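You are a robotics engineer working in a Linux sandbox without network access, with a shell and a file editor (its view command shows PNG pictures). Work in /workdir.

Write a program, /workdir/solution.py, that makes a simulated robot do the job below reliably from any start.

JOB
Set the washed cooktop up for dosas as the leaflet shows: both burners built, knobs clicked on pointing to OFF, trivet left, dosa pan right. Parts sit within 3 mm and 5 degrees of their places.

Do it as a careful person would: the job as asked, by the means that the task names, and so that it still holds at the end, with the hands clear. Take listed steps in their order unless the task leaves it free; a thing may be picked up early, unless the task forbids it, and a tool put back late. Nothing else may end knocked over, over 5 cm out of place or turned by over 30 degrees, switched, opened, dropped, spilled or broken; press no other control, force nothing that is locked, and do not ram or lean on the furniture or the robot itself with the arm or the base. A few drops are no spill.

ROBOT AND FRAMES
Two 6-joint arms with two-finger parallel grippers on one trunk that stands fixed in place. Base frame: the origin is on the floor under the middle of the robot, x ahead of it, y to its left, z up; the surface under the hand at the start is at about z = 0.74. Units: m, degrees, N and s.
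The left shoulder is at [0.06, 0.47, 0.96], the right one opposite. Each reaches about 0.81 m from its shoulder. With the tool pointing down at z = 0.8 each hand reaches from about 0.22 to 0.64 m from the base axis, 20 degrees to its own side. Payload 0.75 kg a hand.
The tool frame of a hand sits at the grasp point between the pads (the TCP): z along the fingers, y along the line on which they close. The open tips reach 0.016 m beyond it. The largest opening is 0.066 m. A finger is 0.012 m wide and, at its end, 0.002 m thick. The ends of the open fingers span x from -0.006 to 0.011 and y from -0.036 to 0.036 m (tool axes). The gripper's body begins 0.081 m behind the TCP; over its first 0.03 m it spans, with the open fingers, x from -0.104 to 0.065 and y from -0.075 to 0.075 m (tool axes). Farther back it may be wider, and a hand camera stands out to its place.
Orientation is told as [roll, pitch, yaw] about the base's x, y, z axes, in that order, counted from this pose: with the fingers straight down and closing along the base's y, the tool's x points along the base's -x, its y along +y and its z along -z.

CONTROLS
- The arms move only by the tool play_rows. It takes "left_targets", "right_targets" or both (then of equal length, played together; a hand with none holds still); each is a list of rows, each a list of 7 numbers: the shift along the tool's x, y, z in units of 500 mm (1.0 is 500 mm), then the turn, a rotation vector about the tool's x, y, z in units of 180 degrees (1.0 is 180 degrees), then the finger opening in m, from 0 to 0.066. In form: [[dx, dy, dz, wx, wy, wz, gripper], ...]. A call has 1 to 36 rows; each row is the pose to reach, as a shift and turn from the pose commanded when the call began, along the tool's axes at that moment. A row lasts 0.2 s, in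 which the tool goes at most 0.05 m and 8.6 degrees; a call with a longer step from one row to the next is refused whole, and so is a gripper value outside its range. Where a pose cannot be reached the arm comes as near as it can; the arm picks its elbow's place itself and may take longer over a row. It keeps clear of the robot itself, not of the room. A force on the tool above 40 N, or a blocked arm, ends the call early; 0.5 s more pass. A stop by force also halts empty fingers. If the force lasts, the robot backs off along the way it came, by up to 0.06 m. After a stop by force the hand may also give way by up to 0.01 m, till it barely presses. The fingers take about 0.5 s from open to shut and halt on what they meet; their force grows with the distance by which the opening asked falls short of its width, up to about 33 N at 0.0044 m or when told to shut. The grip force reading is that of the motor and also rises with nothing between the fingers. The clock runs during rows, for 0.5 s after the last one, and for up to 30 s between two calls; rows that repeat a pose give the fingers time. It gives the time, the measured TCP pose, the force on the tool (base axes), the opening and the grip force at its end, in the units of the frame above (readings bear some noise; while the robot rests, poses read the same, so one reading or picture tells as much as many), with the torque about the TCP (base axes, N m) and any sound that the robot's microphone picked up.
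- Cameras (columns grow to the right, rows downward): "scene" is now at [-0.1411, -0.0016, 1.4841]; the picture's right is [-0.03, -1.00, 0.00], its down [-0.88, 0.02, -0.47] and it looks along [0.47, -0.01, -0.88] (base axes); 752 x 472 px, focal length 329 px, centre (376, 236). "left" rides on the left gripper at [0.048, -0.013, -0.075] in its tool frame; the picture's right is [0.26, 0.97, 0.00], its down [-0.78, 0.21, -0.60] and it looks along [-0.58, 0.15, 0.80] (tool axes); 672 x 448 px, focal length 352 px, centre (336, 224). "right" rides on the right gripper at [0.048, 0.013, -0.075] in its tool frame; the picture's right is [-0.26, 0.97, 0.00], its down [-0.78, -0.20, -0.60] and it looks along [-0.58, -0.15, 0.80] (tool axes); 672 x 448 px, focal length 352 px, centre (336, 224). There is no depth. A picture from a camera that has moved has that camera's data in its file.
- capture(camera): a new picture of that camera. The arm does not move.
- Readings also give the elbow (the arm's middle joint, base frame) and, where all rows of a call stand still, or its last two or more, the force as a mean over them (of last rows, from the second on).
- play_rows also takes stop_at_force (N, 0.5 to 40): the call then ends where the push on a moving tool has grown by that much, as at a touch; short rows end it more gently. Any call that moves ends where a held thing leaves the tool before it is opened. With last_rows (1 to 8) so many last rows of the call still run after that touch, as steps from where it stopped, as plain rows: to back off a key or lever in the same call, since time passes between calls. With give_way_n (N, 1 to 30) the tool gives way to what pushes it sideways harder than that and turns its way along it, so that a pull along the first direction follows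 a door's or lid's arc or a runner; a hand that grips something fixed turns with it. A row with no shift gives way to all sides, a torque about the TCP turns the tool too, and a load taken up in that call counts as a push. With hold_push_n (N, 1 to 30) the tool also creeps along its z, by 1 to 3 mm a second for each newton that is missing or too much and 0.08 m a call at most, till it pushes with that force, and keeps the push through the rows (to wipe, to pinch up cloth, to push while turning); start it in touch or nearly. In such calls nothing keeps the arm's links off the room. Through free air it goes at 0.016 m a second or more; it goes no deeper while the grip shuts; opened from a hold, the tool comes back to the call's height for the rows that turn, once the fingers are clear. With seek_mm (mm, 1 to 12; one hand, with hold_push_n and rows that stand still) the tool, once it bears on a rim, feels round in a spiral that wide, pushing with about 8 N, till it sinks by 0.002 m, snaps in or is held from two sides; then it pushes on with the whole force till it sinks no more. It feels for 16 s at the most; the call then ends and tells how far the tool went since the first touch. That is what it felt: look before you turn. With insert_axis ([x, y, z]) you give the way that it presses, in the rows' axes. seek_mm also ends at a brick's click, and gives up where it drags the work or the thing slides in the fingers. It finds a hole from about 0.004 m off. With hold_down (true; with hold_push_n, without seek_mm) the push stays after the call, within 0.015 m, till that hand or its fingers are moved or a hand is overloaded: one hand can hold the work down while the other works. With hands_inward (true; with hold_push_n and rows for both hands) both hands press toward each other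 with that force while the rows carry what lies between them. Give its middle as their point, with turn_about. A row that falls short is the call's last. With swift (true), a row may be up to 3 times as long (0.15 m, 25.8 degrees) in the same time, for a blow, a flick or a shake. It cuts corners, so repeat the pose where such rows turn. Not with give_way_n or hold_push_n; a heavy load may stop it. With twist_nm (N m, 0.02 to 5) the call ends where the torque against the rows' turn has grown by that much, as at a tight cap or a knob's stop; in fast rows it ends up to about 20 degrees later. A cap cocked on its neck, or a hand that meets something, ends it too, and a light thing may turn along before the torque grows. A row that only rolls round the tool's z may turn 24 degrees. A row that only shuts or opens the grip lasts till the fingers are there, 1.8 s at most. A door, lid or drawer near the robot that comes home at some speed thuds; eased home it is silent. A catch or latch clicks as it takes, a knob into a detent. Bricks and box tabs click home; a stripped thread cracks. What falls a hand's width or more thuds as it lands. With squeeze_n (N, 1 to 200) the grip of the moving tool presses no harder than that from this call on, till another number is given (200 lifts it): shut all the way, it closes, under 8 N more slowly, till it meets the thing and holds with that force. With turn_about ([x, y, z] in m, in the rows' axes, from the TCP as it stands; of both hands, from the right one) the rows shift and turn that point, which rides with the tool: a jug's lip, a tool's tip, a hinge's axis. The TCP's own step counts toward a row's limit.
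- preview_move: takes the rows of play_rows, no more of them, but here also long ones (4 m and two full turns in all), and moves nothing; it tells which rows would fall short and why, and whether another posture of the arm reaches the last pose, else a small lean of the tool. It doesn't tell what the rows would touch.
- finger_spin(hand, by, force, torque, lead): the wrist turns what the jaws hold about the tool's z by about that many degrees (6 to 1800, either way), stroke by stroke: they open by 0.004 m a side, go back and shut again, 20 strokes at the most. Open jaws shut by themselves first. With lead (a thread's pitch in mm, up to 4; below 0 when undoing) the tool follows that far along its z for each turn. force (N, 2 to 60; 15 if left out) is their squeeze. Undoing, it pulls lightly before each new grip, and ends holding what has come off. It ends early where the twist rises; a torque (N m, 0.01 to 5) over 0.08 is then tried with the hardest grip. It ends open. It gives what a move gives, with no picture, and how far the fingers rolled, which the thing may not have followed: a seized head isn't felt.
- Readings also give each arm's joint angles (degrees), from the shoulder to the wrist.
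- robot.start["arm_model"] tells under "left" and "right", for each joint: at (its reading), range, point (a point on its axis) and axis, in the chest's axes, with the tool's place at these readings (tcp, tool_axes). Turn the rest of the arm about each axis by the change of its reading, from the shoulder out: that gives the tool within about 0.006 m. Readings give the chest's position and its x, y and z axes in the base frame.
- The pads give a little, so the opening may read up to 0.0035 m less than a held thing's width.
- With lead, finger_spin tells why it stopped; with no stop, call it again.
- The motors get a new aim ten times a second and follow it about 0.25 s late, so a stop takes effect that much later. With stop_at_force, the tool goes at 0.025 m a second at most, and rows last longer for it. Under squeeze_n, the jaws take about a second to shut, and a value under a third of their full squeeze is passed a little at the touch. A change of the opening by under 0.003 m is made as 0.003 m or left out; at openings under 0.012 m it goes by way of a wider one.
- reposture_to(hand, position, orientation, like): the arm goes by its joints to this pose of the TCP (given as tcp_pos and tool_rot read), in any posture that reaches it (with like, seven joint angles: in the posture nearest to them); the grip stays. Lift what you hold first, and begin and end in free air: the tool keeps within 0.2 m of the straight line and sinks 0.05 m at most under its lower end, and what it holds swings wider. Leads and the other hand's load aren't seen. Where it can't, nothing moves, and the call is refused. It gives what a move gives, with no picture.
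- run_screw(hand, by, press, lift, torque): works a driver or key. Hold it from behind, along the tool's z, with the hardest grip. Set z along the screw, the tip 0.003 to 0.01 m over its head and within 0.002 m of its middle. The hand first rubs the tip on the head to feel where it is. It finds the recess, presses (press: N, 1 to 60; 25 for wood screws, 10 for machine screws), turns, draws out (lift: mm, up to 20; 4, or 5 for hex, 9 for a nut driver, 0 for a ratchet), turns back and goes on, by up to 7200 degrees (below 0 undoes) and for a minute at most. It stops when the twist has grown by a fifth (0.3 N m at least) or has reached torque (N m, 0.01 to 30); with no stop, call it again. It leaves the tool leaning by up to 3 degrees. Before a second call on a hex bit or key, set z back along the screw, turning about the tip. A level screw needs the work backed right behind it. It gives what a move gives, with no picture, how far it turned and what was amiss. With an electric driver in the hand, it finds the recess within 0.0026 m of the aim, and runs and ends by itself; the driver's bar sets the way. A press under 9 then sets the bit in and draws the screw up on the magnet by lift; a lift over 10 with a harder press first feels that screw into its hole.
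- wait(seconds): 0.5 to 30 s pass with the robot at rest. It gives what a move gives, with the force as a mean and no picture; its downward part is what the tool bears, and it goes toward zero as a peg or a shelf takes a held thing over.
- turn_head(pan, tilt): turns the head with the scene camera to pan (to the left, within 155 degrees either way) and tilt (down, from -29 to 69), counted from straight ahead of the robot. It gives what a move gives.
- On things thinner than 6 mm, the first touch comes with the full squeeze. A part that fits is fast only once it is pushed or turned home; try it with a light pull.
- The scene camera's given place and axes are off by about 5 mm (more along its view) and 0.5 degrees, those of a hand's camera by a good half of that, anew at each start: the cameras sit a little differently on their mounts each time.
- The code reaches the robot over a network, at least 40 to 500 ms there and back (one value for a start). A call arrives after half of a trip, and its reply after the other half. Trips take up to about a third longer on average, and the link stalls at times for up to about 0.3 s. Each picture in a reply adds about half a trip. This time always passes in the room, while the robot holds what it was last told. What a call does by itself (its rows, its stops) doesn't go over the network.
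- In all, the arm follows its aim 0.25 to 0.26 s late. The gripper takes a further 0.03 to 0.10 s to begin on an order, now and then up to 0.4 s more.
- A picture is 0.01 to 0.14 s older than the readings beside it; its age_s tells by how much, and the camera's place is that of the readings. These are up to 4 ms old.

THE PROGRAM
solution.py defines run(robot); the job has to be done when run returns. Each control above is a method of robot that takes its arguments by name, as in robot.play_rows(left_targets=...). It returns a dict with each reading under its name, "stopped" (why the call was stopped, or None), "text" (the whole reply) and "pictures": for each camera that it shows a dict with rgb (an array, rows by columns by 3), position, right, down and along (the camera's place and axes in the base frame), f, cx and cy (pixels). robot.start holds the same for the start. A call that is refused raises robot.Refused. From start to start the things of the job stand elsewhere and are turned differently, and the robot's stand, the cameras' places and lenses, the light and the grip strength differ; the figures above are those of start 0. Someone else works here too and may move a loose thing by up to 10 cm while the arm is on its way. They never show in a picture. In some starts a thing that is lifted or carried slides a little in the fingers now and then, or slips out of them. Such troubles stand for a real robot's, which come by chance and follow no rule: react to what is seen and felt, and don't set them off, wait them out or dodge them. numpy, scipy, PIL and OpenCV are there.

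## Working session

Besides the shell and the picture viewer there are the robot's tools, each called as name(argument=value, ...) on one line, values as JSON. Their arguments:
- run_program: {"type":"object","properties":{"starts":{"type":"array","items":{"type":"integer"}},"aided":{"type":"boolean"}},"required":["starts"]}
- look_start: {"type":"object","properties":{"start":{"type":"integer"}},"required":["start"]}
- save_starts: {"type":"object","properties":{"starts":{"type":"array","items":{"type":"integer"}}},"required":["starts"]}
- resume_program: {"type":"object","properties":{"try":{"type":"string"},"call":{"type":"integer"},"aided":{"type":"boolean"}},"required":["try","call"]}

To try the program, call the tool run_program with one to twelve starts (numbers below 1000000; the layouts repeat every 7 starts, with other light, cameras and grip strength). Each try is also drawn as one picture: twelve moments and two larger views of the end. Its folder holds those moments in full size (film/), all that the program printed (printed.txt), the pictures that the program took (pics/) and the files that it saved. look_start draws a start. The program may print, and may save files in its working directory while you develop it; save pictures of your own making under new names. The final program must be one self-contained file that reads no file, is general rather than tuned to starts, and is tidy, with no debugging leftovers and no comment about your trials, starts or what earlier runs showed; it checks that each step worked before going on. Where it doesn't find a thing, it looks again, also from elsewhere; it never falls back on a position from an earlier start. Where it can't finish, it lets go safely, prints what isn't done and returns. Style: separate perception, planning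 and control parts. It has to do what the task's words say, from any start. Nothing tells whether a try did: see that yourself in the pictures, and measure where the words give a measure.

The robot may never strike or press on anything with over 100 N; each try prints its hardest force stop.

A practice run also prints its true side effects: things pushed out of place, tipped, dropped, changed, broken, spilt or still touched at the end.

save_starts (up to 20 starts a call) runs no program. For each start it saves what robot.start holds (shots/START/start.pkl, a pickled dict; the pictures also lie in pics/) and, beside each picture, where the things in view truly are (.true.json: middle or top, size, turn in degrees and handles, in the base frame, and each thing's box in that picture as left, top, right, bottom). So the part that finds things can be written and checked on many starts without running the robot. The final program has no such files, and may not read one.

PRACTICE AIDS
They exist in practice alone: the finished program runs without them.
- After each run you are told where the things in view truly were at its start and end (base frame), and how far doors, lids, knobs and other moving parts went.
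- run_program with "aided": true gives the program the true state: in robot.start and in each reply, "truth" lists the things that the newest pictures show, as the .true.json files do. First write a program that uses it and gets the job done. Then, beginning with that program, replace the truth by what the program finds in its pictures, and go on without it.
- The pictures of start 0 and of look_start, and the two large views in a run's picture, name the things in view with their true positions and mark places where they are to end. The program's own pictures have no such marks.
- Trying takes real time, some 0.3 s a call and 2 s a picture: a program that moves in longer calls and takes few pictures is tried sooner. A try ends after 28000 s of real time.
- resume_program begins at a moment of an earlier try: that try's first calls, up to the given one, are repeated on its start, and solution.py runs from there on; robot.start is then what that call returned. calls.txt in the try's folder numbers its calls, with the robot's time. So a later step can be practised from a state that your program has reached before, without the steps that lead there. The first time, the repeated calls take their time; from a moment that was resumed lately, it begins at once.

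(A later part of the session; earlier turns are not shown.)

```bash
cd /workdir/dev; cat pd_job.py p9_arm.py drv.py
```

```text
from pc_pan import *  #dev

# ======================================================================================
# The job.
# ======================================================================================


@dataclass(eq=False)
class Place:
    """Where the leaflet wants a part: on which side (1 is left), and its pose in the cooktop's frame."""
    kind: type
    side: int
    x: float
    z: float
    yaw: float
    part: Thing = None

    @property
    def seat(self):
        return flat_pose(self.x, self.side * Cooktop.BURNER_Y, self.z, self.yaw)

    @property
    def name(self):
        return ("left " if self.side > 0 else "right ") + self.kind.name


def leaflet():
    """The places in the leaflet's order."""
    steps = ((Cup, (1, -1), 0, -0.0699, 0), (Tray, (1, -1), 0, -0.0109, 0), (Crown, (1, -1), 0, -0.004, 0),
             (Knob, (1, -1), Cooktop.DIAL_X, 0.004, 0), (Support, (-1, 1), 0, 0.001, 45),
             (Trivet, (1,), 0, 0.0283, -90), (Pan, (-1,), 0, 0.0323, -65))
    return [Place(kind, side, x, z, yaw) for kind, sides, x, z, yaw in steps for side in sides]


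# Shares of what the job allows. Parts that others are put on may still be nudged, so they need more margin.
AIMED_MISFIT = {Cup: 0.85, Tray: 0.52, Crown: 0.85, Knob: 0.85, Support: 0.7, Trivet: 0.78, Pan: 0.8}


class Cook(PanHandler):
    TRIES = 12
    STOPOVER_X = -0.148

    def __init__(self, robot):
        self.places = leaflet()
        super().__init__(robot, [place.kind() for place in sorted(self.places, key=lambda place: -place.kind().radius)])

    def below(self, place, kind):
        return next(other for other in self.places if other.kind is kind and other.side == place.side)

    def misfit(self, place):
        """How far the part is from its place, as a share of what the job allows. Heights are seen less well."""
        miss, period = inverse(self.world.cooktop.pose @ place.seat) @ place.part.pose, place.kind.period
        yaw = wrap(yaw_of(miss), period) if period else 0
        distance = math.hypot(*miss[:2, 3], max(abs(miss[2, 3]) - 0.5 * MM, 0))
        return max(distance / (3 * MM), lean_of(miss) / 5, abs(yaw) / 5)

    def choose(self, place):
        """The free part of the right kind that lies farthest to the place's side."""
        free = [part for part in self.world.parts if type(part.shape) is place.kind and part not in self.seated]
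        for _ in range(2):
            if any(part.pose is None for part in free):
                self.survey(free)
        free = [part for part in free if part.pose is not None]
        if not free:
            raise Impasse(f"no {place.kind.name} is to be found")
        near = [part for part in free if norm((part.pose - self.world.cooktop.pose @ place.seat)[:2, 3]) < 0.03]
        return near[0] if near else max(free, key=lambda part: place.side * part.pose[1, 3])

    def aim_for(self, place):
        """The place's pose. A support goes down close round its tray: it gives way a little to a tray that is
        nearly in the middle, and pushes back one that isn't."""
        goal = self.world.cooktop.pose @ place.seat
        if place.kind is Support:
            off = (self.below(place, Tray).part.pose - goal)[:3, 3] * [1, 1, 0]
            return shifted(goal, (0.3 if norm(off) < 1.9 * MM else -0.3) * off)
        return goal

    def bring(self, place):
        """Makes one move that brings the part to its place, or nearer to it."""
        part, cooktop = place.part, self.world.cooktop.pose
        period, goal = part.shape.period, self.aim_for(place)
        if place.kind is Pan:
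            return (self.adjust_pan if part.pose[2, 3] > cooktop[2, 3] else self.move_pan)(part, goal)
        stopovers = [cooktop @ flat_pose(self.STOPOVER_X, 0, 0, yaw) for yaw in range(0, period or 1, max(15, period // 12))]
        in_place = self.misfit(place) < 2.7 and place.kind not in (Cup, Crown)
        move = plan_adjustment(self.world, part, goal) if in_place else plan_move(self.world, part, goal, stopovers)
        if move is None:
            raise Setback(f"no grip on the {part.shape.name} is in reach")
        arm, seat = self.arm_of(move.hand), inverse(cooktop) @ move.goal
        log("=====", place.name, arm.name, "adjust" if in_place else "", "tilt", 180 - lean_of(move.grip.taking[0]), 180 - lean_of(move.grip.leaving[0]), "w", move.grip.width / MM, "cost", move.cost, "goal", seat[:3, 3] / MM, yaw_of(seat))  #dev
        if in_place:
            (self.centre if place.kind is Tray else self.adjust)(arm, part, seat, move.grip)
        else:
            self.take(arm, part, move.grip)
            self.deliver(arm, part, seat, move.grip)

    def deliver(self, arm, part, seat, grip):
        """Puts the held part on its seat, trying again while the hand still has it; at last it lays it aside."""
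        for seat in (seat, seat, seat, flat_pose(self.STOPOVER_X, 0, 0, yaw_of(seat))):
            try:
                return self.put(arm, part, seat, grip)
            except Setback as setback:
                log("SETBACK in put", setback, arm.gap / MM)  #dev
                if part.holder is None:
                    raise
                self.link.call("wait", seconds=0.5)
                if not self.holds(arm, grip):
                    if norm((arm.tool @ part.pose - self.world.cooktop.pose @ seat)[:3, 3]) > 0.03:
                        raise
                    return self.let_go(arm, part, seat, grip)
                arm.load = WEIGHT[type(part.shape)]
                arm.glide(shifted(arm.tool, 0.02 * UP), SLOW)
                self.world.loosen(part, slack(part.pose, *PLAY[type(part.shape)]))
        raise Setback(f"the {part.shape.name} doesn't go onto its place")

    def sits(self, place, allowed):
        """Looks whether the part is in its place, and a support's tray still is."""
        view = self.verify(place.part)
        log_misfit(self, place)  #dev
        if place.kind is Knob:
            return place.part in self.clicked
        if place.kind is Support:
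            tray = self.below(place, Tray)
            self.world.loosen(tray.part, leeway(tray.kind, (2, 2, 0), 0, 0))
            self.world.observe(view, tray.part)
            log_misfit(self, tray)  #dev
            return max(self.misfit(place), self.misfit(tray)) < allowed
        return self.misfit(place) < allowed

    def accept(self, place):
        """Cups and crowns serve as landmarks from now on; their sockets leave them little play."""
        self.seated.add(place.part)
        if place.kind in (Cup, Crown):
            seat = self.world.cooktop.pose @ place.seat
            where = shifted(seat, (place.part.pose - seat)[:3, 3] * [0.5, 0.5, 0])
            self.world.put(place.part, where, leeway(place.kind, (0.35, 0.35, 0.05), 0.05, 0))

    def fill(self, place):
        """Works on a place until its part is seen to sit there. The longer that takes, the less margin is asked."""
        allowed = AIMED_MISFIT[place.kind]
        for _ in range(self.TRIES):
            try:
                place.part = self.choose(place)
                if self.misfit(place) < (15 if place.kind is Pan else 4):
                    if self.sits(place, allowed):
                        return self.accept(place)
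                    allowed = min(allowed + 0.05, 0.92)
                self.bring(place)
            except Setback as setback:
                log("SETBACK", setback)  #dev
                self.let_go_of_all()
        raise Impasse(f"the {place.name} doesn't come to sit in its place")

    def let_go_of_all(self):
        for arm in self.arms:
            self.back_off(arm)

    def set_up(self):
        self.find_cooktop()
        for arm in self.arms:
            self.calibrate(arm)
        self.survey(self.world.parts)

    def recheck(self, place):
        """Looks at a part again after the work on the others, and puts it right if it has been moved."""
        with suppress(Setback):
            self.verify(place.part)
            log_misfit(self, place)  #dev
        if place.part.pose is None or self.misfit(place) > 0.92:
            self.seated.discard(place.part)
            self.fill(place)

    def work(self):
        for place in self.places:
            checkpoint(self)  #dev
            if place.part not in self.seated:
                self.fill(place)
        self.recheck(next(place for place in self.places if place.kind is Trivet))

    def clear_hands(self):
        self.let_go_of_all()
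        for arm in self.arms:
            with suppress(Setback):
                self.park(arm)

    def left_undone(self):
        return [place.name for place in self.places if place.part not in self.seated or self.misfit(place) > 1]


def run(robot):
    cook = Cook(robot)
    try:
        cook.set_up()
        cook.work()
    except (Setback, Impasse) as trouble:
        print("Stopped:", trouble)
    finally:
        if cook.world.cooktop.pose is not None:
            cook.clear_hands()
    undone = cook.left_undone()
    print("Not in place: " + ", ".join(undone) if undone else "The cooktop is set up for dosas.")
from p8b_pan import *  #dev

# ======================================================================================
# Control 1: moving the soft arms.
# ======================================================================================

JOINT_STIFFNESS = np.array([0.75, 4.6, 4.0, 0.6, 1.1, 0.18])  # N m a degree
LOAD_FRICTION = np.array([0, 0.44, 0.44, 0, 0, 0])  # of what a load adds to the torque
STILL = np.array([0.07, 0.1, 0.12, 0.06, 0.06, 0.15])  # degrees; a joint that has less to go is left at rest
STRETCHED = 68  # degrees at the elbow
FAST, CARRY, SLOW, CREEP = 0.035, 0.026, 0.010, 0.004  # m a row


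class Setback(Exception):
    """A step didn't go as planned; it may be tried again."""


class Impasse(Exception):
    """The job can't go on."""


class Link:
    """The robot's controls, with the newest readings and the sounds that were heard."""

    def __init__(self, robot):
        self.robot, self.readings, self.sounds = robot, robot.start, ""

    def call(self, control, **arguments):
        try:
            reply = getattr(self.robot, control)(**arguments)
        except self.robot.Refused as refusal:
            log("REFUSED", control, refusal)  #dev
            raise Setback(str(refusal)) from refusal
        log_call(control, arguments, reply)  #dev
        self.sounds += str(reply.get("heard", ""))
        if "left_tcp_pos" in reply:
            self.readings = reply
        return reply

    def capture(self, camera):
        return Picture(self.call("capture", camera=camera)["pictures"][camera])


class Arm:
    """Leads each joint's aim ahead of where it is to be, by its sag and its friction."""

    def __init__(self, link, hand):
        self.link, self.hand, self.name = link, hand, hand.name
        self.aim = read_tool(link.readings, self.name)
        self.opening = OPEN
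        self.load = 0.0
        self.bias, self.extra_friction, self.last_ways = np.zeros((3, 6))

    @property
    def joints(self):
        return self.hand.linkage.joints(read_tool(self.link.readings, self.name))

    @property
    def tool(self):
        return self.hand.tool(self.joints)

    @property
    def gap(self):
        return self.link.readings[self.name + "_finger_gap"]

    def reposture(self, tool):
        angles = Rotation.from_matrix(tool[:3, :3] @ FINGERS_DOWN).as_euler("xyz", degrees=True)
        like = np.insert(self.hand.linkage.joints(tool), 2, 0)
        try:
            reply = self.link.call("reposture_to", hand=self.name, position=tool[:3, 3].tolist(),
                                   orientation=angles.tolist(), like=like.tolist())
            self.aim = read_tool(reply, self.name) if reply["stopped"] else tool
        except Setback:
            self.aim = read_tool(self.link.readings, self.name)

    def halt(self):
        """After a stop the robot aims at a pose that it doesn't tell; this makes it aim where the arm is."""
        self.load = max(self.load, 0.0)
        self.reposture(self.hand.linkage.tool(self.joints + self.lead(self.joints, np.zeros(6))))

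    def row(self, aim):
        return [*(difference(self.aim, aim) / np.repeat([0.5, np.pi], 3)).tolist(), self.opening]

    def yielding(self, joints, force):
        """How far the joints give under a force at the TCP."""
        return self.hand.linkage.jacobian(joints).T @ force / DEG / JOINT_STIFFNESS

    def lead(self, joints, ways):
        """How far the aim has to be ahead of joints that move these ways (1, -1, or 0 at rest). In a stretched arm
        the friction of shoulder or elbow would read as a large force, unless the other leans the same way."""
        if joints[ELBOW] < STRETCHED and self.load > 3:
            ways = np.where(ways == 0, 0.5 * np.r_[0, ways[ELBOW], ways[SHOULDER], 0, 0, 0], ways)
        give = self.yielding(joints, self.load * UP) if self.load else np.zeros(6)
        friction = joint_friction(joints) + self.extra_friction + (self.load > 0) * LOAD_FRICTION * np.abs(give)
        return ways * friction - gravity_sag(joints) + self.bias + give

    def aims_along(self, path):
        """The aims that take the joints along a path. At the end they let up, so that the joints don't creep on."""
        ways, aims = np.zeros(6), []
        for index, joints in enumerate(path):
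            ahead = path[index:] - joints
            moves = np.abs(ahead) > STILL
            ways = np.where(moves.any(0), np.sign(ahead[moves.argmax(0), range(6)]), ways)
            if index == 0:
                aims.append(joints + self.lead(joints, 0.6 * ways))
            aims.append(joints + self.lead(joints, ways))
        self.last_ways = ways
        aims += [aims[-1], aims[-1], path[-1] + self.lead(path[-1], 0 * ways)]
        return [self.hand.linkage.tool(aim) for aim in aims]

    def learn(self, wanted):
        """Takes what a free move fell short by, or a resting joint drifted by, into the next one."""
        short = wanted - self.joints
        short -= (self.last_ways == 0) * np.clip(short, -STILL, STILL)
        log("  short", wanted - self.joints, self.last_ways.astype(int), "bias", self.bias, "fr", self.extra_friction)  #dev
        self.bias = np.clip(self.bias + short - 0.8 * np.clip(short, -0.5, 0.5) * np.abs(self.last_ways), -2, 2)
        self.extra_friction = np.clip(self.extra_friction + 0.1 * np.clip(short, -0.5, 0.5) * self.last_ways, -0.2, 0.4)

    def follow(self, legs, pace, **options):
        follow({self: legs}, pace, **options)

    def glide(self, target, pace, **options):
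        self.follow([straight(self.hand, self.tool, target)], pace, **options)

    def settle(self, target, point=(0, 0, 0), tolerance=1.0 * MM, height_tolerance=4 * MM, tries=5):
        """Corrects until a point of the tool is at its place, by the nimble wrist alone where that will do."""
        allowed = np.array([tolerance, tolerance, height_tolerance, 1.5 * DEG, 1.5 * DEG, 0.7 * DEG])

        def miss(joints):
            tool = self.hand.tool(joints)
            return np.r_[apply(tool, point) - apply(target, point),
                         turn_vector(tool[:3, :3] @ target[:3, :3].T)] / allowed

        stuck = 0
        for _ in range(tries):
            joints = self.joints
            log("  settle", miss(joints) * allowed / U6)  #dev
            if norm(miss(joints)[:2]) < 1 and np.abs(miss(joints)).max() < 1:
                return
            goal = improved(joints, miss, [3, 4, 5])
            if np.abs(miss(goal)).max() < 0.75:
                self.follow([np.array([joints, goal])], CREEP)
            else:
                self.glide(target, CREEP)
            stuck += norm((miss(self.joints) * allowed)[:3]) > max(4 * MM, 0.75 * norm((miss(joints) * allowed)[:3]))
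            if stuck == 3:
                raise Setback("the hand is blocked")
        log("  settle gave up", miss(self.joints) * allowed / U6)  #dev

    def relax(self):
        """Stops pressing or bearing, and stays where it is."""
        self.load = 0.0
        self.glide(self.tool, CREEP, free=False)

    def set_opening(self, opening, rows=3, **options):
        self.opening = float(np.clip(opening, 0, OPEN))
        return play({self: [self.aim] * rows}, **options)


def play(moves, **options):
    """Plays rows that take each arm through its aims, in calls of the allowed length. Tells why they stopped, if so."""
    steps, previous = [], [arm.aim for arm in moves]
    for aims in zip(*moves.values()):
        strides = [difference(first, last) for first, last in zip(previous, aims)]
        count = 1 + int(max(max(norm(stride[:3]) / 0.048, norm(stride[3:]) / (8.3 * DEG)) for stride in strides))
        steps += [[first @ nudge(stride * (index + 1) / count) for first, stride in zip(previous, strides)]
                  for index in range(count)]
        previous = aims
    link = next(iter(moves)).link
    for first in range(0, len(steps), 36):
        chunks = dict(zip(moves, zip(*steps[first:first + 36])))
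        rows = {arm.name + "_targets": [arm.row(aim) for aim in chunk] for arm, chunk in chunks.items()}
        reply = link.call("play_rows", **rows, **options)
        for arm, chunk in chunks.items():
            arm.aim = chunk[-1]
            if reply["stopped"] or "hold_push_n" in options:
                arm.halt()
        if reply["stopped"]:
            return reply["stopped"]
    return None


def paced(arms, legs, pace):
    """The joints of legs that these arms go together, one set a row, starting and ending gently."""
    lengths = []
    for arm, leg in zip(arms, legs):
        tools = [arm.hand.linkage.tool(joints) for joints in leg]
        steps = [difference(first, last) for first, last in zip(tools, tools[1:])]
        lengths.append([max(norm(step[:3]), 0.27 * norm(step[3:]), 1e-9) for step in steps])
    rows = np.r_[0, np.cumsum(np.max(lengths, axis=0))] / pace
    count = int(np.ceil(rows[-1] + min(rows[-1], 2)))
    speeds = np.minimum(np.minimum(np.arange(count) + 1, count - np.arange(count)), 3)
    marks = np.cumsum(speeds) / speeds.sum() * rows[-1]
    return [np.array([np.interp(marks, rows, column) for column in leg.T]).T for leg in legs]


def follow(routes, pace, free=True, **options):
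    """Moves each arm along its legs of joints. The move is `free` if nothing holds the hands back."""
    if any(leg is None for legs in routes.values() for leg in legs):
        raise Setback("a pose is out of reach")
    stages = [paced(routes, legs, pace) for legs in zip(*routes.values()) if np.ptp(legs, axis=1).max() > 0.01]
    paths = {arm: np.vstack([arm.joints] + [stage[index] for stage in stages]) for index, arm in enumerate(routes)}
    if stopped := play({arm: arm.aims_along(path) for arm, path in paths.items()}, **options):
        raise Setback(stopped)
    for arm, path in paths.items() if free else ():
        arm.learn(path[-1])
from pd_job import *
import pd_job,devlog,pickle,traceback
def main(robot,resume=None,go=None,draw=True):
    devlog.S.update(f=open('log.txt','w'),keep=True,draw=draw); pickle.dump(robot.start,open('start.pkl','wb'))
    try:
        if resume: (go or Cook.work)(devlog.resumed(robot,*resume))
        else: pd_job.run(robot)
    except Exception: print(traceback.format_exc()[-300:]); log(traceback.format_exc())
    log_save()
```

```bash
cd /workdir/dev; cat pc_pan.py p8b_pan.py devlog.py; cat ../tmp/t_drop.py
```

```text
from pb_hands import *  #dev

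# ======================================================================================
# Control 4: moving the pan.
# ======================================================================================

PAN_SHARES = {"left": 8.9, "right": 6.1}  # N, of its weight
PAN_PLAY = spread((6, 6, 3), (3, 2, 4))  # in the fingers


def borne_pose(holds):
    """Where the pan is by the arms that hold it: their grips fix a line in it, their turns the roll about that."""
    inner, outer = (np.array([apply(tool, FINGERTIP) for tool in tools])
                    for tools in (holds.values(), [arm.tool for arm in holds]))
    axes = Rotation.from_matrix([(arm.tool @ inverse(hold))[:3, :3] for arm, hold in holds.items()]).mean().as_matrix()
    axes = turn(np.cross(unit(axes @ (inner[1] - inner[0])), unit(outer[1] - outer[0]))) @ axes
    return pose(outer.mean(0) - axes @ inner.mean(0), axes)


class PanHandler(Handler):
    def expect_pan(self, pan, where, shift_mm=6, turn_deg=3):
        self.world.put(pan, where, spread(shift_mm, turn_deg))

    def spot_pan(self, view, pan):
        """Its outline half fits at several poses close together, so the best of those is taken."""
        as_expected = self.world.match(view, pan)
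        self.world.loosen(pan, PAN_PLAY)
        if self.world.match(view, pan) < as_expected + 0.06:
            self.world.loosen(pan, -PAN_PLAY)
        return self.world.observe(view, pan)

    def choose_ear(self, pan, yaw):
        """Both ears look alike: counts the one that lies nearer to this yaw as the pan's x."""
        if abs(wrap(yaw_of(pan.pose) - yaw)) > 90:
            self.world.put(pan, pan.pose @ flat_pose(0, 0, 0, 180), leeway(pan.shape, (1, 1, 1), 0.5, 1))

    def drag(self, arm, pan, grip, path):
        """Leads the pan over the table by its rim. Where it is seen to lag, the hand aims farther."""
        self.approach(arm, pan, grip)
        self.reach_in(arm, pan.pose @ grip.holding)
        arm.set_opening(0, rows=4, squeeze_n=FULL_SQUEEZE)
        log("rim gap", arm.gap / MM)  #dev
        self.check_hold(arm, grip)
        hold, goal = inverse(pan.pose) @ arm.tool, path[-1]
        path = [pan.pose, *path[1:]]
        for _ in range(3):
            arm.follow([leg_through(arm.hand, [arm.tool] + [step @ hold for step in path[1:]])], 1.5 * SLOW, free=False)
            self.check_hold(arm, grip)
            end = arm.tool @ inverse(hold)
            self.world.put(pan, flat_pose(*end[:2, 3], pan.pose[2, 3], yaw_of(end)), leeway(pan.shape, (8, 8, 1), 0.5, 5))
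            seen = self.spot(self.snap(arm), pan)
            log("wanted", goal[:3, 3] / MM, yaw_of(goal), "got", pan.pose[:3, 3] / MM, yaw_of(pan.pose), seen); log_truth(self, pan, "dragged")  #dev
            lag = (goal - pan.pose)[:3, 3] * [1, 1, 0]
            if not seen or norm(lag) < 7 * MM or not at_launch(self.world, goal):
                break
            path = sliding(end, shifted(path[-1], lag))
        arm.relax()
        self.world.loosen(pan, leeway(pan.shape, (3, 3, 0.1), 0.1, 3))
        arm.set_opening(grip.opening)
        arm.glide(backed(arm.tool, NEAR), CARRY)
        self.verify(pan)

    def fetch(self, arm, pan):
        """Drags the pan to the mouth of the lane."""
        for _ in range(6):
            self.choose_ear(pan, LAUNCH_YAW / 2)
            log("pan at", pan.pose[:3, 3] / MM, yaw_of(pan.pose)); log_truth(self, pan, "fetch")  #dev
            if at_launch(self.world, pan.pose):
                return
            plan = plan_drag(self.world, pan)
            if plan is None:
                break
            self.drag(arm, pan, *plan)
        raise Setback("the pan can't be brought within reach of both hands")

    def lead_ear(self, arm, steps):
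        for load, stage in groupby(steps, key=lambda step: step[0]):
            arm.load = load
            tools = [tool for _, tool in stage]
            arm.follow([leg_through(arm.hand, [arm.tool, *tools])], SLOW, free=False)
            log("reared", arm.gap / MM, (arm.tool - tools[-1])[:3, 3] / MM, difference(tools[-1], arm.tool)[3:] / DEG, self.link.readings[arm.name + "_contact_force"])  #dev
            self.check_pinches(arm)

    def pinch_ear(self, arm, pan, grip):
        self.approach(arm, pan, grip)
        arm.glide(pan.pose @ grip.taking[0], SLOW, free=False)
        log("at ear", difference(pan.pose @ grip.taking[0], arm.tool) / U6)  #dev
        arm.set_opening(0, rows=6, squeeze_n=FULL_SQUEEZE)
        log("ear gap", arm.gap / MM)  #dev
        self.check_pinches(arm)

    def pinch_rim(self, arm, pan):
        """Pinches the rim of the pan that the other hand holds, after a look from where its outline shows well."""
        def stance(back):
            return backed(pan.pose @ RIM_GRIP.holding, back)

        arm.opening = OPEN
        if lean_of(pan.pose) > 30:
            for tool in viewpoints(arm.hand, Relief(self.world), pan.pose[:3, 3], 0.36, 55, -150)[:20:7]:
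                self.take_route(arm, tool)
                if self.spot_pan(self.get_bearings(arm), pan):
                    break
            else:
                raise Setback("the pan is not where it should stand")
            log_truth(self, pan, "vantage")  #dev
        self.take_route(arm, stance(FAR if lean_of(pan.pose) > 30 else NEAR))
        arm.opening = RIM_GRIP.opening
        arm.glide(stance(NEAR), SLOW)
        self.spot_pan(self.snap(arm), pan)
        log_truth(self, pan, "join")  #dev
        arm.glide(stance(0.025), SLOW)
        arm.settle(stance(0.025), FINGERTIP, tolerance=1.5 * MM)
        arm.glide(stance(0), SLOW, free=False)
        log("at rim", difference(stance(0), arm.tool) / U6)  #dev
        arm.set_opening(0, rows=4, squeeze_n=FULL_SQUEEZE)
        log("rim gap", arm.gap / MM)  #dev
        self.check_hold(arm, RIM_GRIP)

    def stand_up(self, pan):
        """Stands the pan in the lane, with both hands on it. If that fails, it is laid down again where it was."""
        left, right = self.arms
        self.pinch_ear(right, pan, WEDGED_PINCH)
        steps = plan_rearing(self.world, pan)
        try:
            self.lead_ear(right, steps[1:])
            self.expect_pan(pan, right.tool @ inverse(EAR_PINCH.holding), 7, 5)
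            self.link.capture("scene"); log_truth(self, pan, "reared"); checkpoint(self)  #dev
            for tries_left in (2, 1, 0):
                try:
                    return self.pinch_rim(left, pan)
                except Setback as setback:
                    log("SETBACK in join", setback)  #dev
                    if left.opening == 0:
                        left.set_opening(RIM_GRIP.opening)
                    left.glide(backed(left.tool, NEAR), SLOW)
                    self.world.loosen(pan, spread(5, 3))
                    if not tries_left:
                        raise
        except Setback:
            self.miss(pan)
            if right.gap > 2 * MM:
                self.lead_ear(right, steps[nearest([tool for _, tool in steps], right.tool)::-1])
            raise

    def check_pinches(self, *arms):
        if min(arm.gap for arm in arms) < 2 * MM:
            raise Setback("the pan is not between the fingers")

    def holds_on(self, pan):
        return {arm: inverse(pan.pose) @ arm.tool for arm in self.arms}

    def take_weight(self, pan, *shares):
        holds = self.holds_on(pan)
        for share in shares:
            for arm in self.arms:
                arm.load = share * PAN_SHARES[arm.name]
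            follow({arm: [np.array([arm.joints] * 2)] for arm in self.arms}, CREEP, free=False)
        self.expect_pan(pan, borne_pose(holds), 1, 0.7)
        log_truth(self, pan, "weight")  #dev

    def bearing_leg(self, arm, tools):
        """A stretched arm under load reads a large force when its elbow works against its shoulder, and the
        shoulder is too weak to lift. So it makes a short move up with the elbow, and down with the shoulder."""
        leg = leg_through(arm.hand, [arm.tool, *tools])
        if leg is not None and leg[0, ELBOW] < STRETCHED and np.ptp(leg[:, ELBOW]) < 7:
            sparing_elbow = with_joint_at_rest(arm.hand, leg, ELBOW)
            sinks = sparing_elbow[-1, SHOULDER] > leg[0, SHOULDER]
            return sparing_elbow if sinks else with_joint_at_rest(arm.hand, leg, SHOULDER)
        return leg

    def bear(self, pan, path, pace, free=True):
        """Moves the pan through these poses with both hands; after a stop it goes on from where it is."""
        holds = self.holds_on(pan)
        for tries_left in range(4, -1, -1):
            try:
                follow({arm: [self.bearing_leg(arm, [step @ hold for step in path])] for arm, hold in holds.items()},
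                       pace, free=free)
                break
            except Setback:
                self.check_pinches(*self.arms)
                path = path[nearest(path, borne_pose(holds)):]
                if not tries_left:
                    raise
        for arm, hold in holds.items(): log("  borne", arm.name, arm.gap / MM, (apply(arm.tool, FINGERTIP) - apply(path[-1] @ hold, FINGERTIP)) / MM, difference(path[-1] @ hold, arm.tool)[3:] / DEG, self.link.readings[arm.name + "_contact_force"], arm.joints.round(), arm.bias)  #dev
        self.check_pinches(*self.arms)
        turned = norm(difference(pan.pose, path[-1])[3:]) / DEG
        self.expect_pan(pan, borne_pose(holds), 1 + turned / 40, (1.5 + turned / 25, 0.7, 0.7))
        self.watch(pan)

    def watch(self, pan):
        """Looks at the pan in the hands, through the left camera and from the head."""
        log_truth(self, pan, "by hands")  #dev
        self.spot_pan(self.snap(self.arms[0]), pan)
        log_truth(self, pan, "by left")  #dev
        if lean_of(pan.pose) < 30:
            view = self.world.view(self.link.capture("scene"), self.world.head)
            self.world.observe(view, self.world.cooktop)
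            self.world.observe(view, pan)
            log_truth(self, pan, "by scene")  #dev

    def set_down(self, pan, goal):
        """Brings the pan true just over its goal and lowers it, until it is seen to sit there; then lets go."""
        def miss(height):
            found = difference(shifted(goal, height * UP), pan.pose)
            log("miss", height / MM, found / U6)  #dev
            return found

        for _ in range(3):
            for _ in range(5):
                self.bear(pan, [shifted(goal, 6 * MM * UP)], CREEP)
                off = miss(6 * MM)
                if norm(off[:2]) < 1.2 * MM and abs(off[2]) < 3 * MM and norm(off[3:]) < 1.5 * DEG:
                    break
            for depth in (1.5 * MM, 3 * MM, 4 * MM):
                self.bear(pan, [shifted(goal, -depth * UP)], CREEP, free=False)
                if miss(0)[2] < 1.5 * MM and lean_of(pan.pose) < 1:
                    break
            if norm(miss(0)[:2]) < 1.6 * MM:
                break
        for arm in self.arms:
            arm.bias = np.zeros(6)
        self.take_weight(pan, 0.5, 0)
        self.link.capture("scene"); log_truth(self, pan, "rest")  #dev
        for arm, grip in zip(self.arms, (RIM_GRIP, EAR_PINCH)):
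            arm.opening = grip.opening
        play({arm: [arm.aim] * 3 for arm in self.arms})
        self.world.put(pan, flat_pose(*pan.pose[:2, 3], goal[2, 3], yaw_of(pan.pose)), leeway(pan.shape, (3, 3, 0.6), 0.6, 3))
        for arm in self.arms:
            arm.glide(backed(arm.tool, NEAR), SLOW)

    def abandon(self, pan):
        """Lowers the pan onto whatever is under it, as far as the hands still have it."""
        holds = {arm: hold for arm, hold in self.holds_on(pan).items() if arm.opening == 0 and arm.gap > 2 * MM}
        drop = Relief(self.world, [pan]).above(apply(pan.pose, pan.shape.skin), 0).min()
        with suppress(Setback):
            if holds and drop > 0:
                path = [shifted(pan.pose, -height * UP) for height in stepped(0, drop, 5)]
                follow({arm: [leg_through(arm.hand, [arm.tool] + [step @ hold for step in path])]
                        for arm, hold in holds.items()}, SLOW, free=False)
        self.miss(pan)

    def move_pan(self, pan, goal):
        self.fetch(self.arms[1], pan)
        checkpoint(self)  #dev
        self.stand_up(pan)
        checkpoint(self)  #dev
        try:
            self.take_weight(pan, 0.35, 0.7, 1)
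            for path in plan_carry(pan, goal):
                self.bear(pan, path, 0.7 * SLOW)
            checkpoint(self)  #dev
            self.set_down(pan, goal)
        except Setback:
            self.abandon(pan)
            raise

    def adjust_pan(self, pan, goal):
        """Takes the pan up from its support again, to correct it by what it was seen to be off from above."""
        left, right = self.arms
        self.choose_ear(pan, yaw_of(goal))
        correction = goal @ inverse(pan.pose)
        self.pinch_ear(right, pan, EAR_PINCH)
        self.pinch_rim(left, pan)
        self.world.loosen(pan, leeway(pan.shape, (2, 2, 0.5), 0.5, 1))
        self.watch(pan)
        goal = flat_pose(*(correction @ pan.pose)[:2, 3], goal[2, 3], yaw_of(correction @ pan.pose))
        self.take_weight(pan, 0.5, 1)
        self.bear(pan, [shifted(pan.pose, 8 * MM * UP)], CREEP)
        self.set_down(pan, goal)
from p8_grips import *  #dev

# ======================================================================================
# Planning 3: the pan. It takes two hands to bear it, but it lies where only the right one reaches.
# So that hand drags it to the mouth of the lane in front of the cooktop, stands it on its rim and
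# pushes it up the lane, the table bearing it all the while. Then both hands lift it.
# The pan's x points to the ear that the right hand pinches.
# ======================================================================================

LANE_MOUTH = (PLATFORM[:, 0].max() + 0.155, -0.52)
LAUNCH_YAW, LANE_YAW, MEETING_Y = -73, -83, -0.16
RIM_GRIPS = grips((112, 0, 14.5), 90, 4.7, 15, (0, -15, 15, -30, 30), lean=47, depth=8)
RIM_GRIP = grips((112, 0, 14.5), 90, 5.3, 24, (-3,), lean=56, depth=11)[0].turned(205)
WEDGE = 35


def ear_pinch(wedge):
    """The tool's pose for pinching the ear from its side. While the pan lies flat the hand has to come from
    above, with the ear wedged aslant between the fingers; it squares up as the pan is stood on its rim."""
    square = rot_y(-3.4) @ rot_z(200) @ rot_x(90)
    axes, overlap = square @ rot_x(wedge), 0.032
    gap = overlap * math.tan(wedge * DEG) + 0.004 / math.cos(wedge * DEG)
    edge = np.array([0.15, 0, 0.0205]) - 0.021 * square[:, 2]
    return pose(edge + axes @ ((0, gap / 2, overlap) - FINGERTIP), axes)


EAR_PINCH = Grip([ear_pinch(0)], ear_pinch(0), [ear_pinch(0)], 4.5 * MM, 18 * MM, 0.0)
WEDGED_PINCH = replace(EAR_PINCH, taking=[ear_pinch(WEDGE)], opening=34 * MM)


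def launch_pose(world):
    return flat_pose(*LANE_MOUTH, world.table_height, LAUNCH_YAW)


def at_launch(world, where):
    miss = difference(launch_pose(world), where)
    return norm(miss[:2]) < 0.018 and abs(miss[5]) < 10 * DEG


def sliding(*corners):
    """Flat poses close together, from each of these to the next."""
    path = [corners[0]]
    for first, last in zip(corners, corners[1:]):
        shift, swing = (last - first)[:3, 3], wrap(yaw_of(last) - yaw_of(first))
        path += [flat_pose(*(first[:3, 3] + share * shift), yaw_of(first) + share * swing)
                 for share in stepped(0, 1, 1 + int(norm(shift) / 0.03 + abs(swing) / 12))]
    return path


def reach_along(hand, relief, path, grip):
    """For how many of the pan's poses the hand can keep a grip, and at what cost."""
    cost, count = stance_cost(hand, relief, [path[0] @ grip.holding], grip.opening), 0
    while np.isfinite(cost) and count < len(path):
        tool = path[count] @ grip.holding
        if joint_margin(hand.joints_for(tool)) < 3 or room(relief, tool, grip.opening) < 0.01:
            break
        count += 1
    for count in range(count, 1, -1):
        tools = [step @ grip.holding for step in path[:count]]
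        last = stance_cost(hand, relief, tools[-1:], grip.opening)
        if np.isfinite(last) and leg_through(hand, tools) is not None:
            return count, grip.cost + cost + last
    return 0, np.inf


def plan_drag(world, pan):
    """The grip on the rim and the pan's path that bring it nearest to the lane's mouth."""
    relief, hand, goal = Relief(world, [pan]), world.hands["right"], launch_pose(world)
    x, y, z = goal[:3, 3]
    wide = [flat_pose(x + 0.08, y - 0.02, z, yaw_of(end)) for end in (pan.pose, goal)]
    aside = shifted(pan.pose, (0, -0.05, 0))
    for corners in ([], wide, [aside, *wide]) if pan.pose[0, 3] < x + 0.06 else (wide, [aside, *wide]):
        path = sliding(pan.pose, *corners, goal)
        if any(relief.above(apply(step, pan.shape.skin), 0.005).min() < -0.004 for step in path[1:]):
            continue
        options = [grip.turned(angle) for angle in range(0, 360, 15) if abs(wrap(angle, 180)) > 25 for grip in RIM_GRIPS]
        reaches = [reach_along(hand, relief, path, grip) for grip in options]
        best = min(range(len(options)), key=lambda index: reaches[index][1] - 2 * reaches[index][0]
                   - 20 * (reaches[index][0] == len(path)))
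        if reaches[best][0]:
            return options[best], path[:reaches[best][0]]
    return None


def attitude(yaw, pitch, roll):
    """The pan's axes with the pinched ear raised by `pitch` and the side toward the hand by `roll`."""
    return rot_z(yaw) @ rot_y(-pitch) @ rot_x(-roll)


def standing(shape, x, y, floor, *angles):
    """The pan's pose with its lowest point at the height `floor`."""
    axes = attitude(*angles)
    return pose((x, y, floor - (shape.skin @ axes[2]).min()), axes)


def rolled(shape, start, floor, attitudes):
    """The pan's poses as it rolls through these attitudes without sliding."""
    path = [start]
    for axes in attitudes:
        low = shape.skin[np.argmin(shape.skin @ (axes + path[-1][:3, :3])[2])]
        x, y, _ = apply(path[-1], low) - axes @ low
        path.append(pose((x, y, floor - (shape.skin @ axes[2]).min()), axes))
    return path[1:]


def stepped(first, last, count):
    return np.linspace(first, last, count + 1)[1:]


def plan_rearing(world, pan):
    """The load on the hand and its pose, for each step of standing the pan on its rim and pushing it up the lane."""
    corners = ((0, 0), (20, 20), (45, 45), (45, 88), (-10, 88))
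    here, yaw = pan.pose, yaw_of(pan.pose)
    steps = [(0.0, here @ ear_pinch(WEDGE))]
    for first, last, load in zip(corners, corners[1:], (6.5, 6.0, 2.0, 0.0)):
        angles = stepped(first, last, 10)
        path = rolled(pan.shape, here, world.table_height, [attitude(yaw, *pair) for pair in angles])
        steps += [(load, step @ ear_pinch(max(WEDGE - roll, 0))) for step, (_, roll) in zip(path, angles)]
        here = path[-1]
    lane = (PLATFORM[:, 0].max() + apply(world.cooktop.pose, (Cooktop.FRONT, 0, 0))[0]) / 2 - 0.01
    path = [standing(pan.shape, x, y, world.table_height, heading, *corners[-1])
            for x, y, heading in stepped((*here[:2, 3], yaw), (lane, MEETING_Y, LANE_YAW), 16)]
    return steps + [(-3.0, step @ EAR_PINCH.holding) for step in path]


def plan_carry(pan, goal):
    """The pan's poses from the lane to a place over its goal: up, and then across while it is levelled."""
    yaw, pitch, roll = Rotation.from_matrix(pan.pose[:3, :3]).as_euler("ZYX", degrees=True) * [1, -1, -1]
    first = np.array([*pan.pose[:2, 3], apply(pan.pose, pan.shape.skin)[:, 2].min(), yaw, pitch, roll])
    last = np.array([*goal[:2, 3], goal[2, 3] + 0.03, yaw_of(goal), 0, 0])
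    lifted = np.r_[first[:2], last[2] + 0.006, (first[3:] * 4 + last[3:]) / 5]
    return [[standing(pan.shape, *step) for step in stepped(a, b, 12)] for a, b in ((first, lifted), (lifted, last))]


def nearest(poses, here):
    return int(np.argmin([norm(difference(here, other) * np.repeat([1, 0.15], 3)) for other in poses]))
import numpy as np, pickle, time, cv2, os
np.set_printoptions(suppress=True,linewidth=220,precision=2)
U6=np.r_[[.001]*3,[np.pi/180]*3]
S=dict(f=None,calls=[],n=0,t=0,fits=0,draw=False,stdout=False,keep=False,start=None)
def fmt(a): return '%.3g'%a if isinstance(a,(float,np.floating)) and abs(a)<100 else '%.0f'%a if isinstance(a,(float,np.floating)) else str(a)
def log(*a):
    s='[%d %.0fs] '%(S['n'],S['t'])+' '.join(map(fmt,a))
    if S['stdout']: print(s)
    if S['f']: S['f'].write(s+'\n'); S['f'].flush()
def log_call(name,k,r):
    S['n']+=1; S['t']=r.get('time_s',S['t'])
    if S['keep']: S['calls'].append((name,k,r))
    if 'truth' in r: S['truth']=r['truth']
    if r.get('stopped'): log('STOP',name,r['stopped'])
    for l in r.get('text','').split('\n'):
        if any(w in l.lower() for w in ('sound','heard','click','thud','short','microph')): log('  >',l[:200])
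def log_save():
    if S['keep']: pickle.dump(S['calls'],open('log.pkl','wb'))
    if 'obs' in S: pickle.dump(S['obs'],open('obs.pkl','wb'))
def log_fit(world,view,thing,expected,fit,mask,good):
    from p0_geometry import difference
    log('  fit',view.camera.name,thing.shape.name,'held' if thing.holder else '','OK' if good else 'BAD','sup',fit.support,'len',round(fit.length),'sur',fit.surprise,difference(expected,fit.pose)/U6,'sd',np.sqrt(np.diag(fit.covariance))/U6)
    if thing.shape.name=='dosa pan' and S['draw']: S.setdefault('obs',[]).append(dict(n=S['n'],rgb=view.picture.rgb,f=view.picture.focal,c=view.picture.centre,expected=expected,pose=fit.pose,mask=mask,eye=view.eye,cam=view.camera.name,truth=S.get('truth'),cook=world.cooktop.pose.copy()))
    if S['draw']:
        from viz import overlay
        t0=time.process_time()
        os.makedirs('fits',exist_ok=True); a=overlay(view.picture,[(thing.shape,fit.pose,mask)],1.5)
        cv2.imwrite('fits/%03d_%s%s.jpg'%(S['n'],thing.shape.name.replace(' ','_'),'' if good else '_BAD'),a[:,:,::-1])
NAMES={'Cup':'burner cup','Tray':'washed drip tray','Crown':'brass burner crown','Support':'washed pan support','Trivet':'washed trivet','Pan':'washed dosa pan','Knob':'cooktop knob'}
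def log_truth(crew,part,label):
    if 'truth' not in S: return
    from p0_geometry import apply,yaw_of,lean_of,wrap
    P=part.pose
    if part.holder is not None: P=[a for a in crew.arms if a.hand is part.holder][0].tool@P
    kind=type(part.shape).__name__; c=apply(P,(0,0,part.shape.height/2))
    T=[t for t in S['truth'] if t['name']==NAMES[kind]]
    if not T: return log('TRUTH',label,'not in view')
    t=min(T,key=lambda t:np.linalg.norm(c-t['centre'])); yaw=t['yaw']+(90 if kind=='Knob' else 0)
    if 'off' in S and part.holder is not None:
        from p0_geometry import inverse
        T=inverse(P@inverse(part.pose)); log('INHAND',label,'true',apply(T,np.array(t['centre'])+S['off'])*1000,'est',apply(T,c)*1000)
    if label=='before': S['off']=c-t['centre']
    log('TRUTH',label,kind,np.array(t['centre'])*1000,'z',np.array(t['foot_top_z'])*1000,'yaw',yaw,'tilt',t['tilt'],'| est-true',(c-t['centre'])*1000,'dyaw',wrap(yaw_of(P)-yaw,part.shape.period) if part.shape.period else 0,'lean',lean_of(P))

def checkpoint(crew):
    if not S['keep']: return
    r=crew.link.robot; crew.link.robot=None; rd=crew.link.readings; crew.link.readings={k:v for k,v in rd.items() if k!='pictures'}
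    pickle.dump((S['n'],crew),open('state_%03d.pkl'%S['n'],'wb')); crew.link.robot=r; crew.link.readings=rd; log('CHECKPOINT',S['n'])
def resumed(robot,run,n):
    import glob
    S['n'],crew=pickle.load(open(glob.glob('/workdir/runs/'+run+'*')[0]+'/state_%03d.pkl'%n,'rb')); crew.link.robot=robot; return crew

def log_misfit(c,place):
    from p0_geometry import inverse,yaw_of,lean_of,wrap
    m=inverse(c.world.cooktop.pose@place.seat)@place.part.pose; p=place.kind.period
    log('MISFIT',place.name,m[:3,3]*1000,'lean',lean_of(m),'yaw',wrap(yaw_of(m),p) if p else 0); log_truth(c,place.part,'left')
import sys; sys.path.insert(0,'/workdir/dev')
from drv import *
def go(robot):
    c=Cook(robot); c.set_up(); rng=np.random.default_rng(int(abs(robot.start['left_tcp_pos'][0])*1e4))
    for kinds in ((Knob,Crown),(Knob,Crown),(Knob,Cup)):
      for place in c.places[::-1]:
        if place.kind not in kinds: continue
        try:
            part=place.part=c.choose(place); goal=c.aim_for(place)
            stop=[c.world.cooktop.pose @ flat_pose(c.STOPOVER_X, 0, 0, yaw) for yaw in range(0, part.shape.period or 1, 30)]
            m=plan_move(c.world,part,goal,stop); arm=c.arm_of(m.hand); c.take(arm,part,m.grip)
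            h=rng.uniform(0.01,0.09); arm.glide(shifted(arm.tool,h*UP),CARRY); p=(arm.tool@part.pose)[:3,3]
            arm.set_opening(arm.gap+0.008); c.back_off(arm); r=c.link.call('wait',seconds=2); r=c.link.call('capture',camera=arm.name)
            t=min([t for t in r['truth'] if t['name']==devlog.NAMES[type(part.shape).__name__]],key=lambda t:norm(p-t['centre']))
            print(place.name,'from',int((p[2]-0.74)*1000),'moved',np.round((t['centre']-p)[:2]*1000),'z',t['centre'][2],'tilt',t['tilt'])
            checkpoint(c); c.survey([part])
        except (Setback,Impasse,AttributeError) as e: print(place.name,e); c.let_go_of_all()
def run(robot):
    pd_job.run=go; main(robot,draw=False)
```

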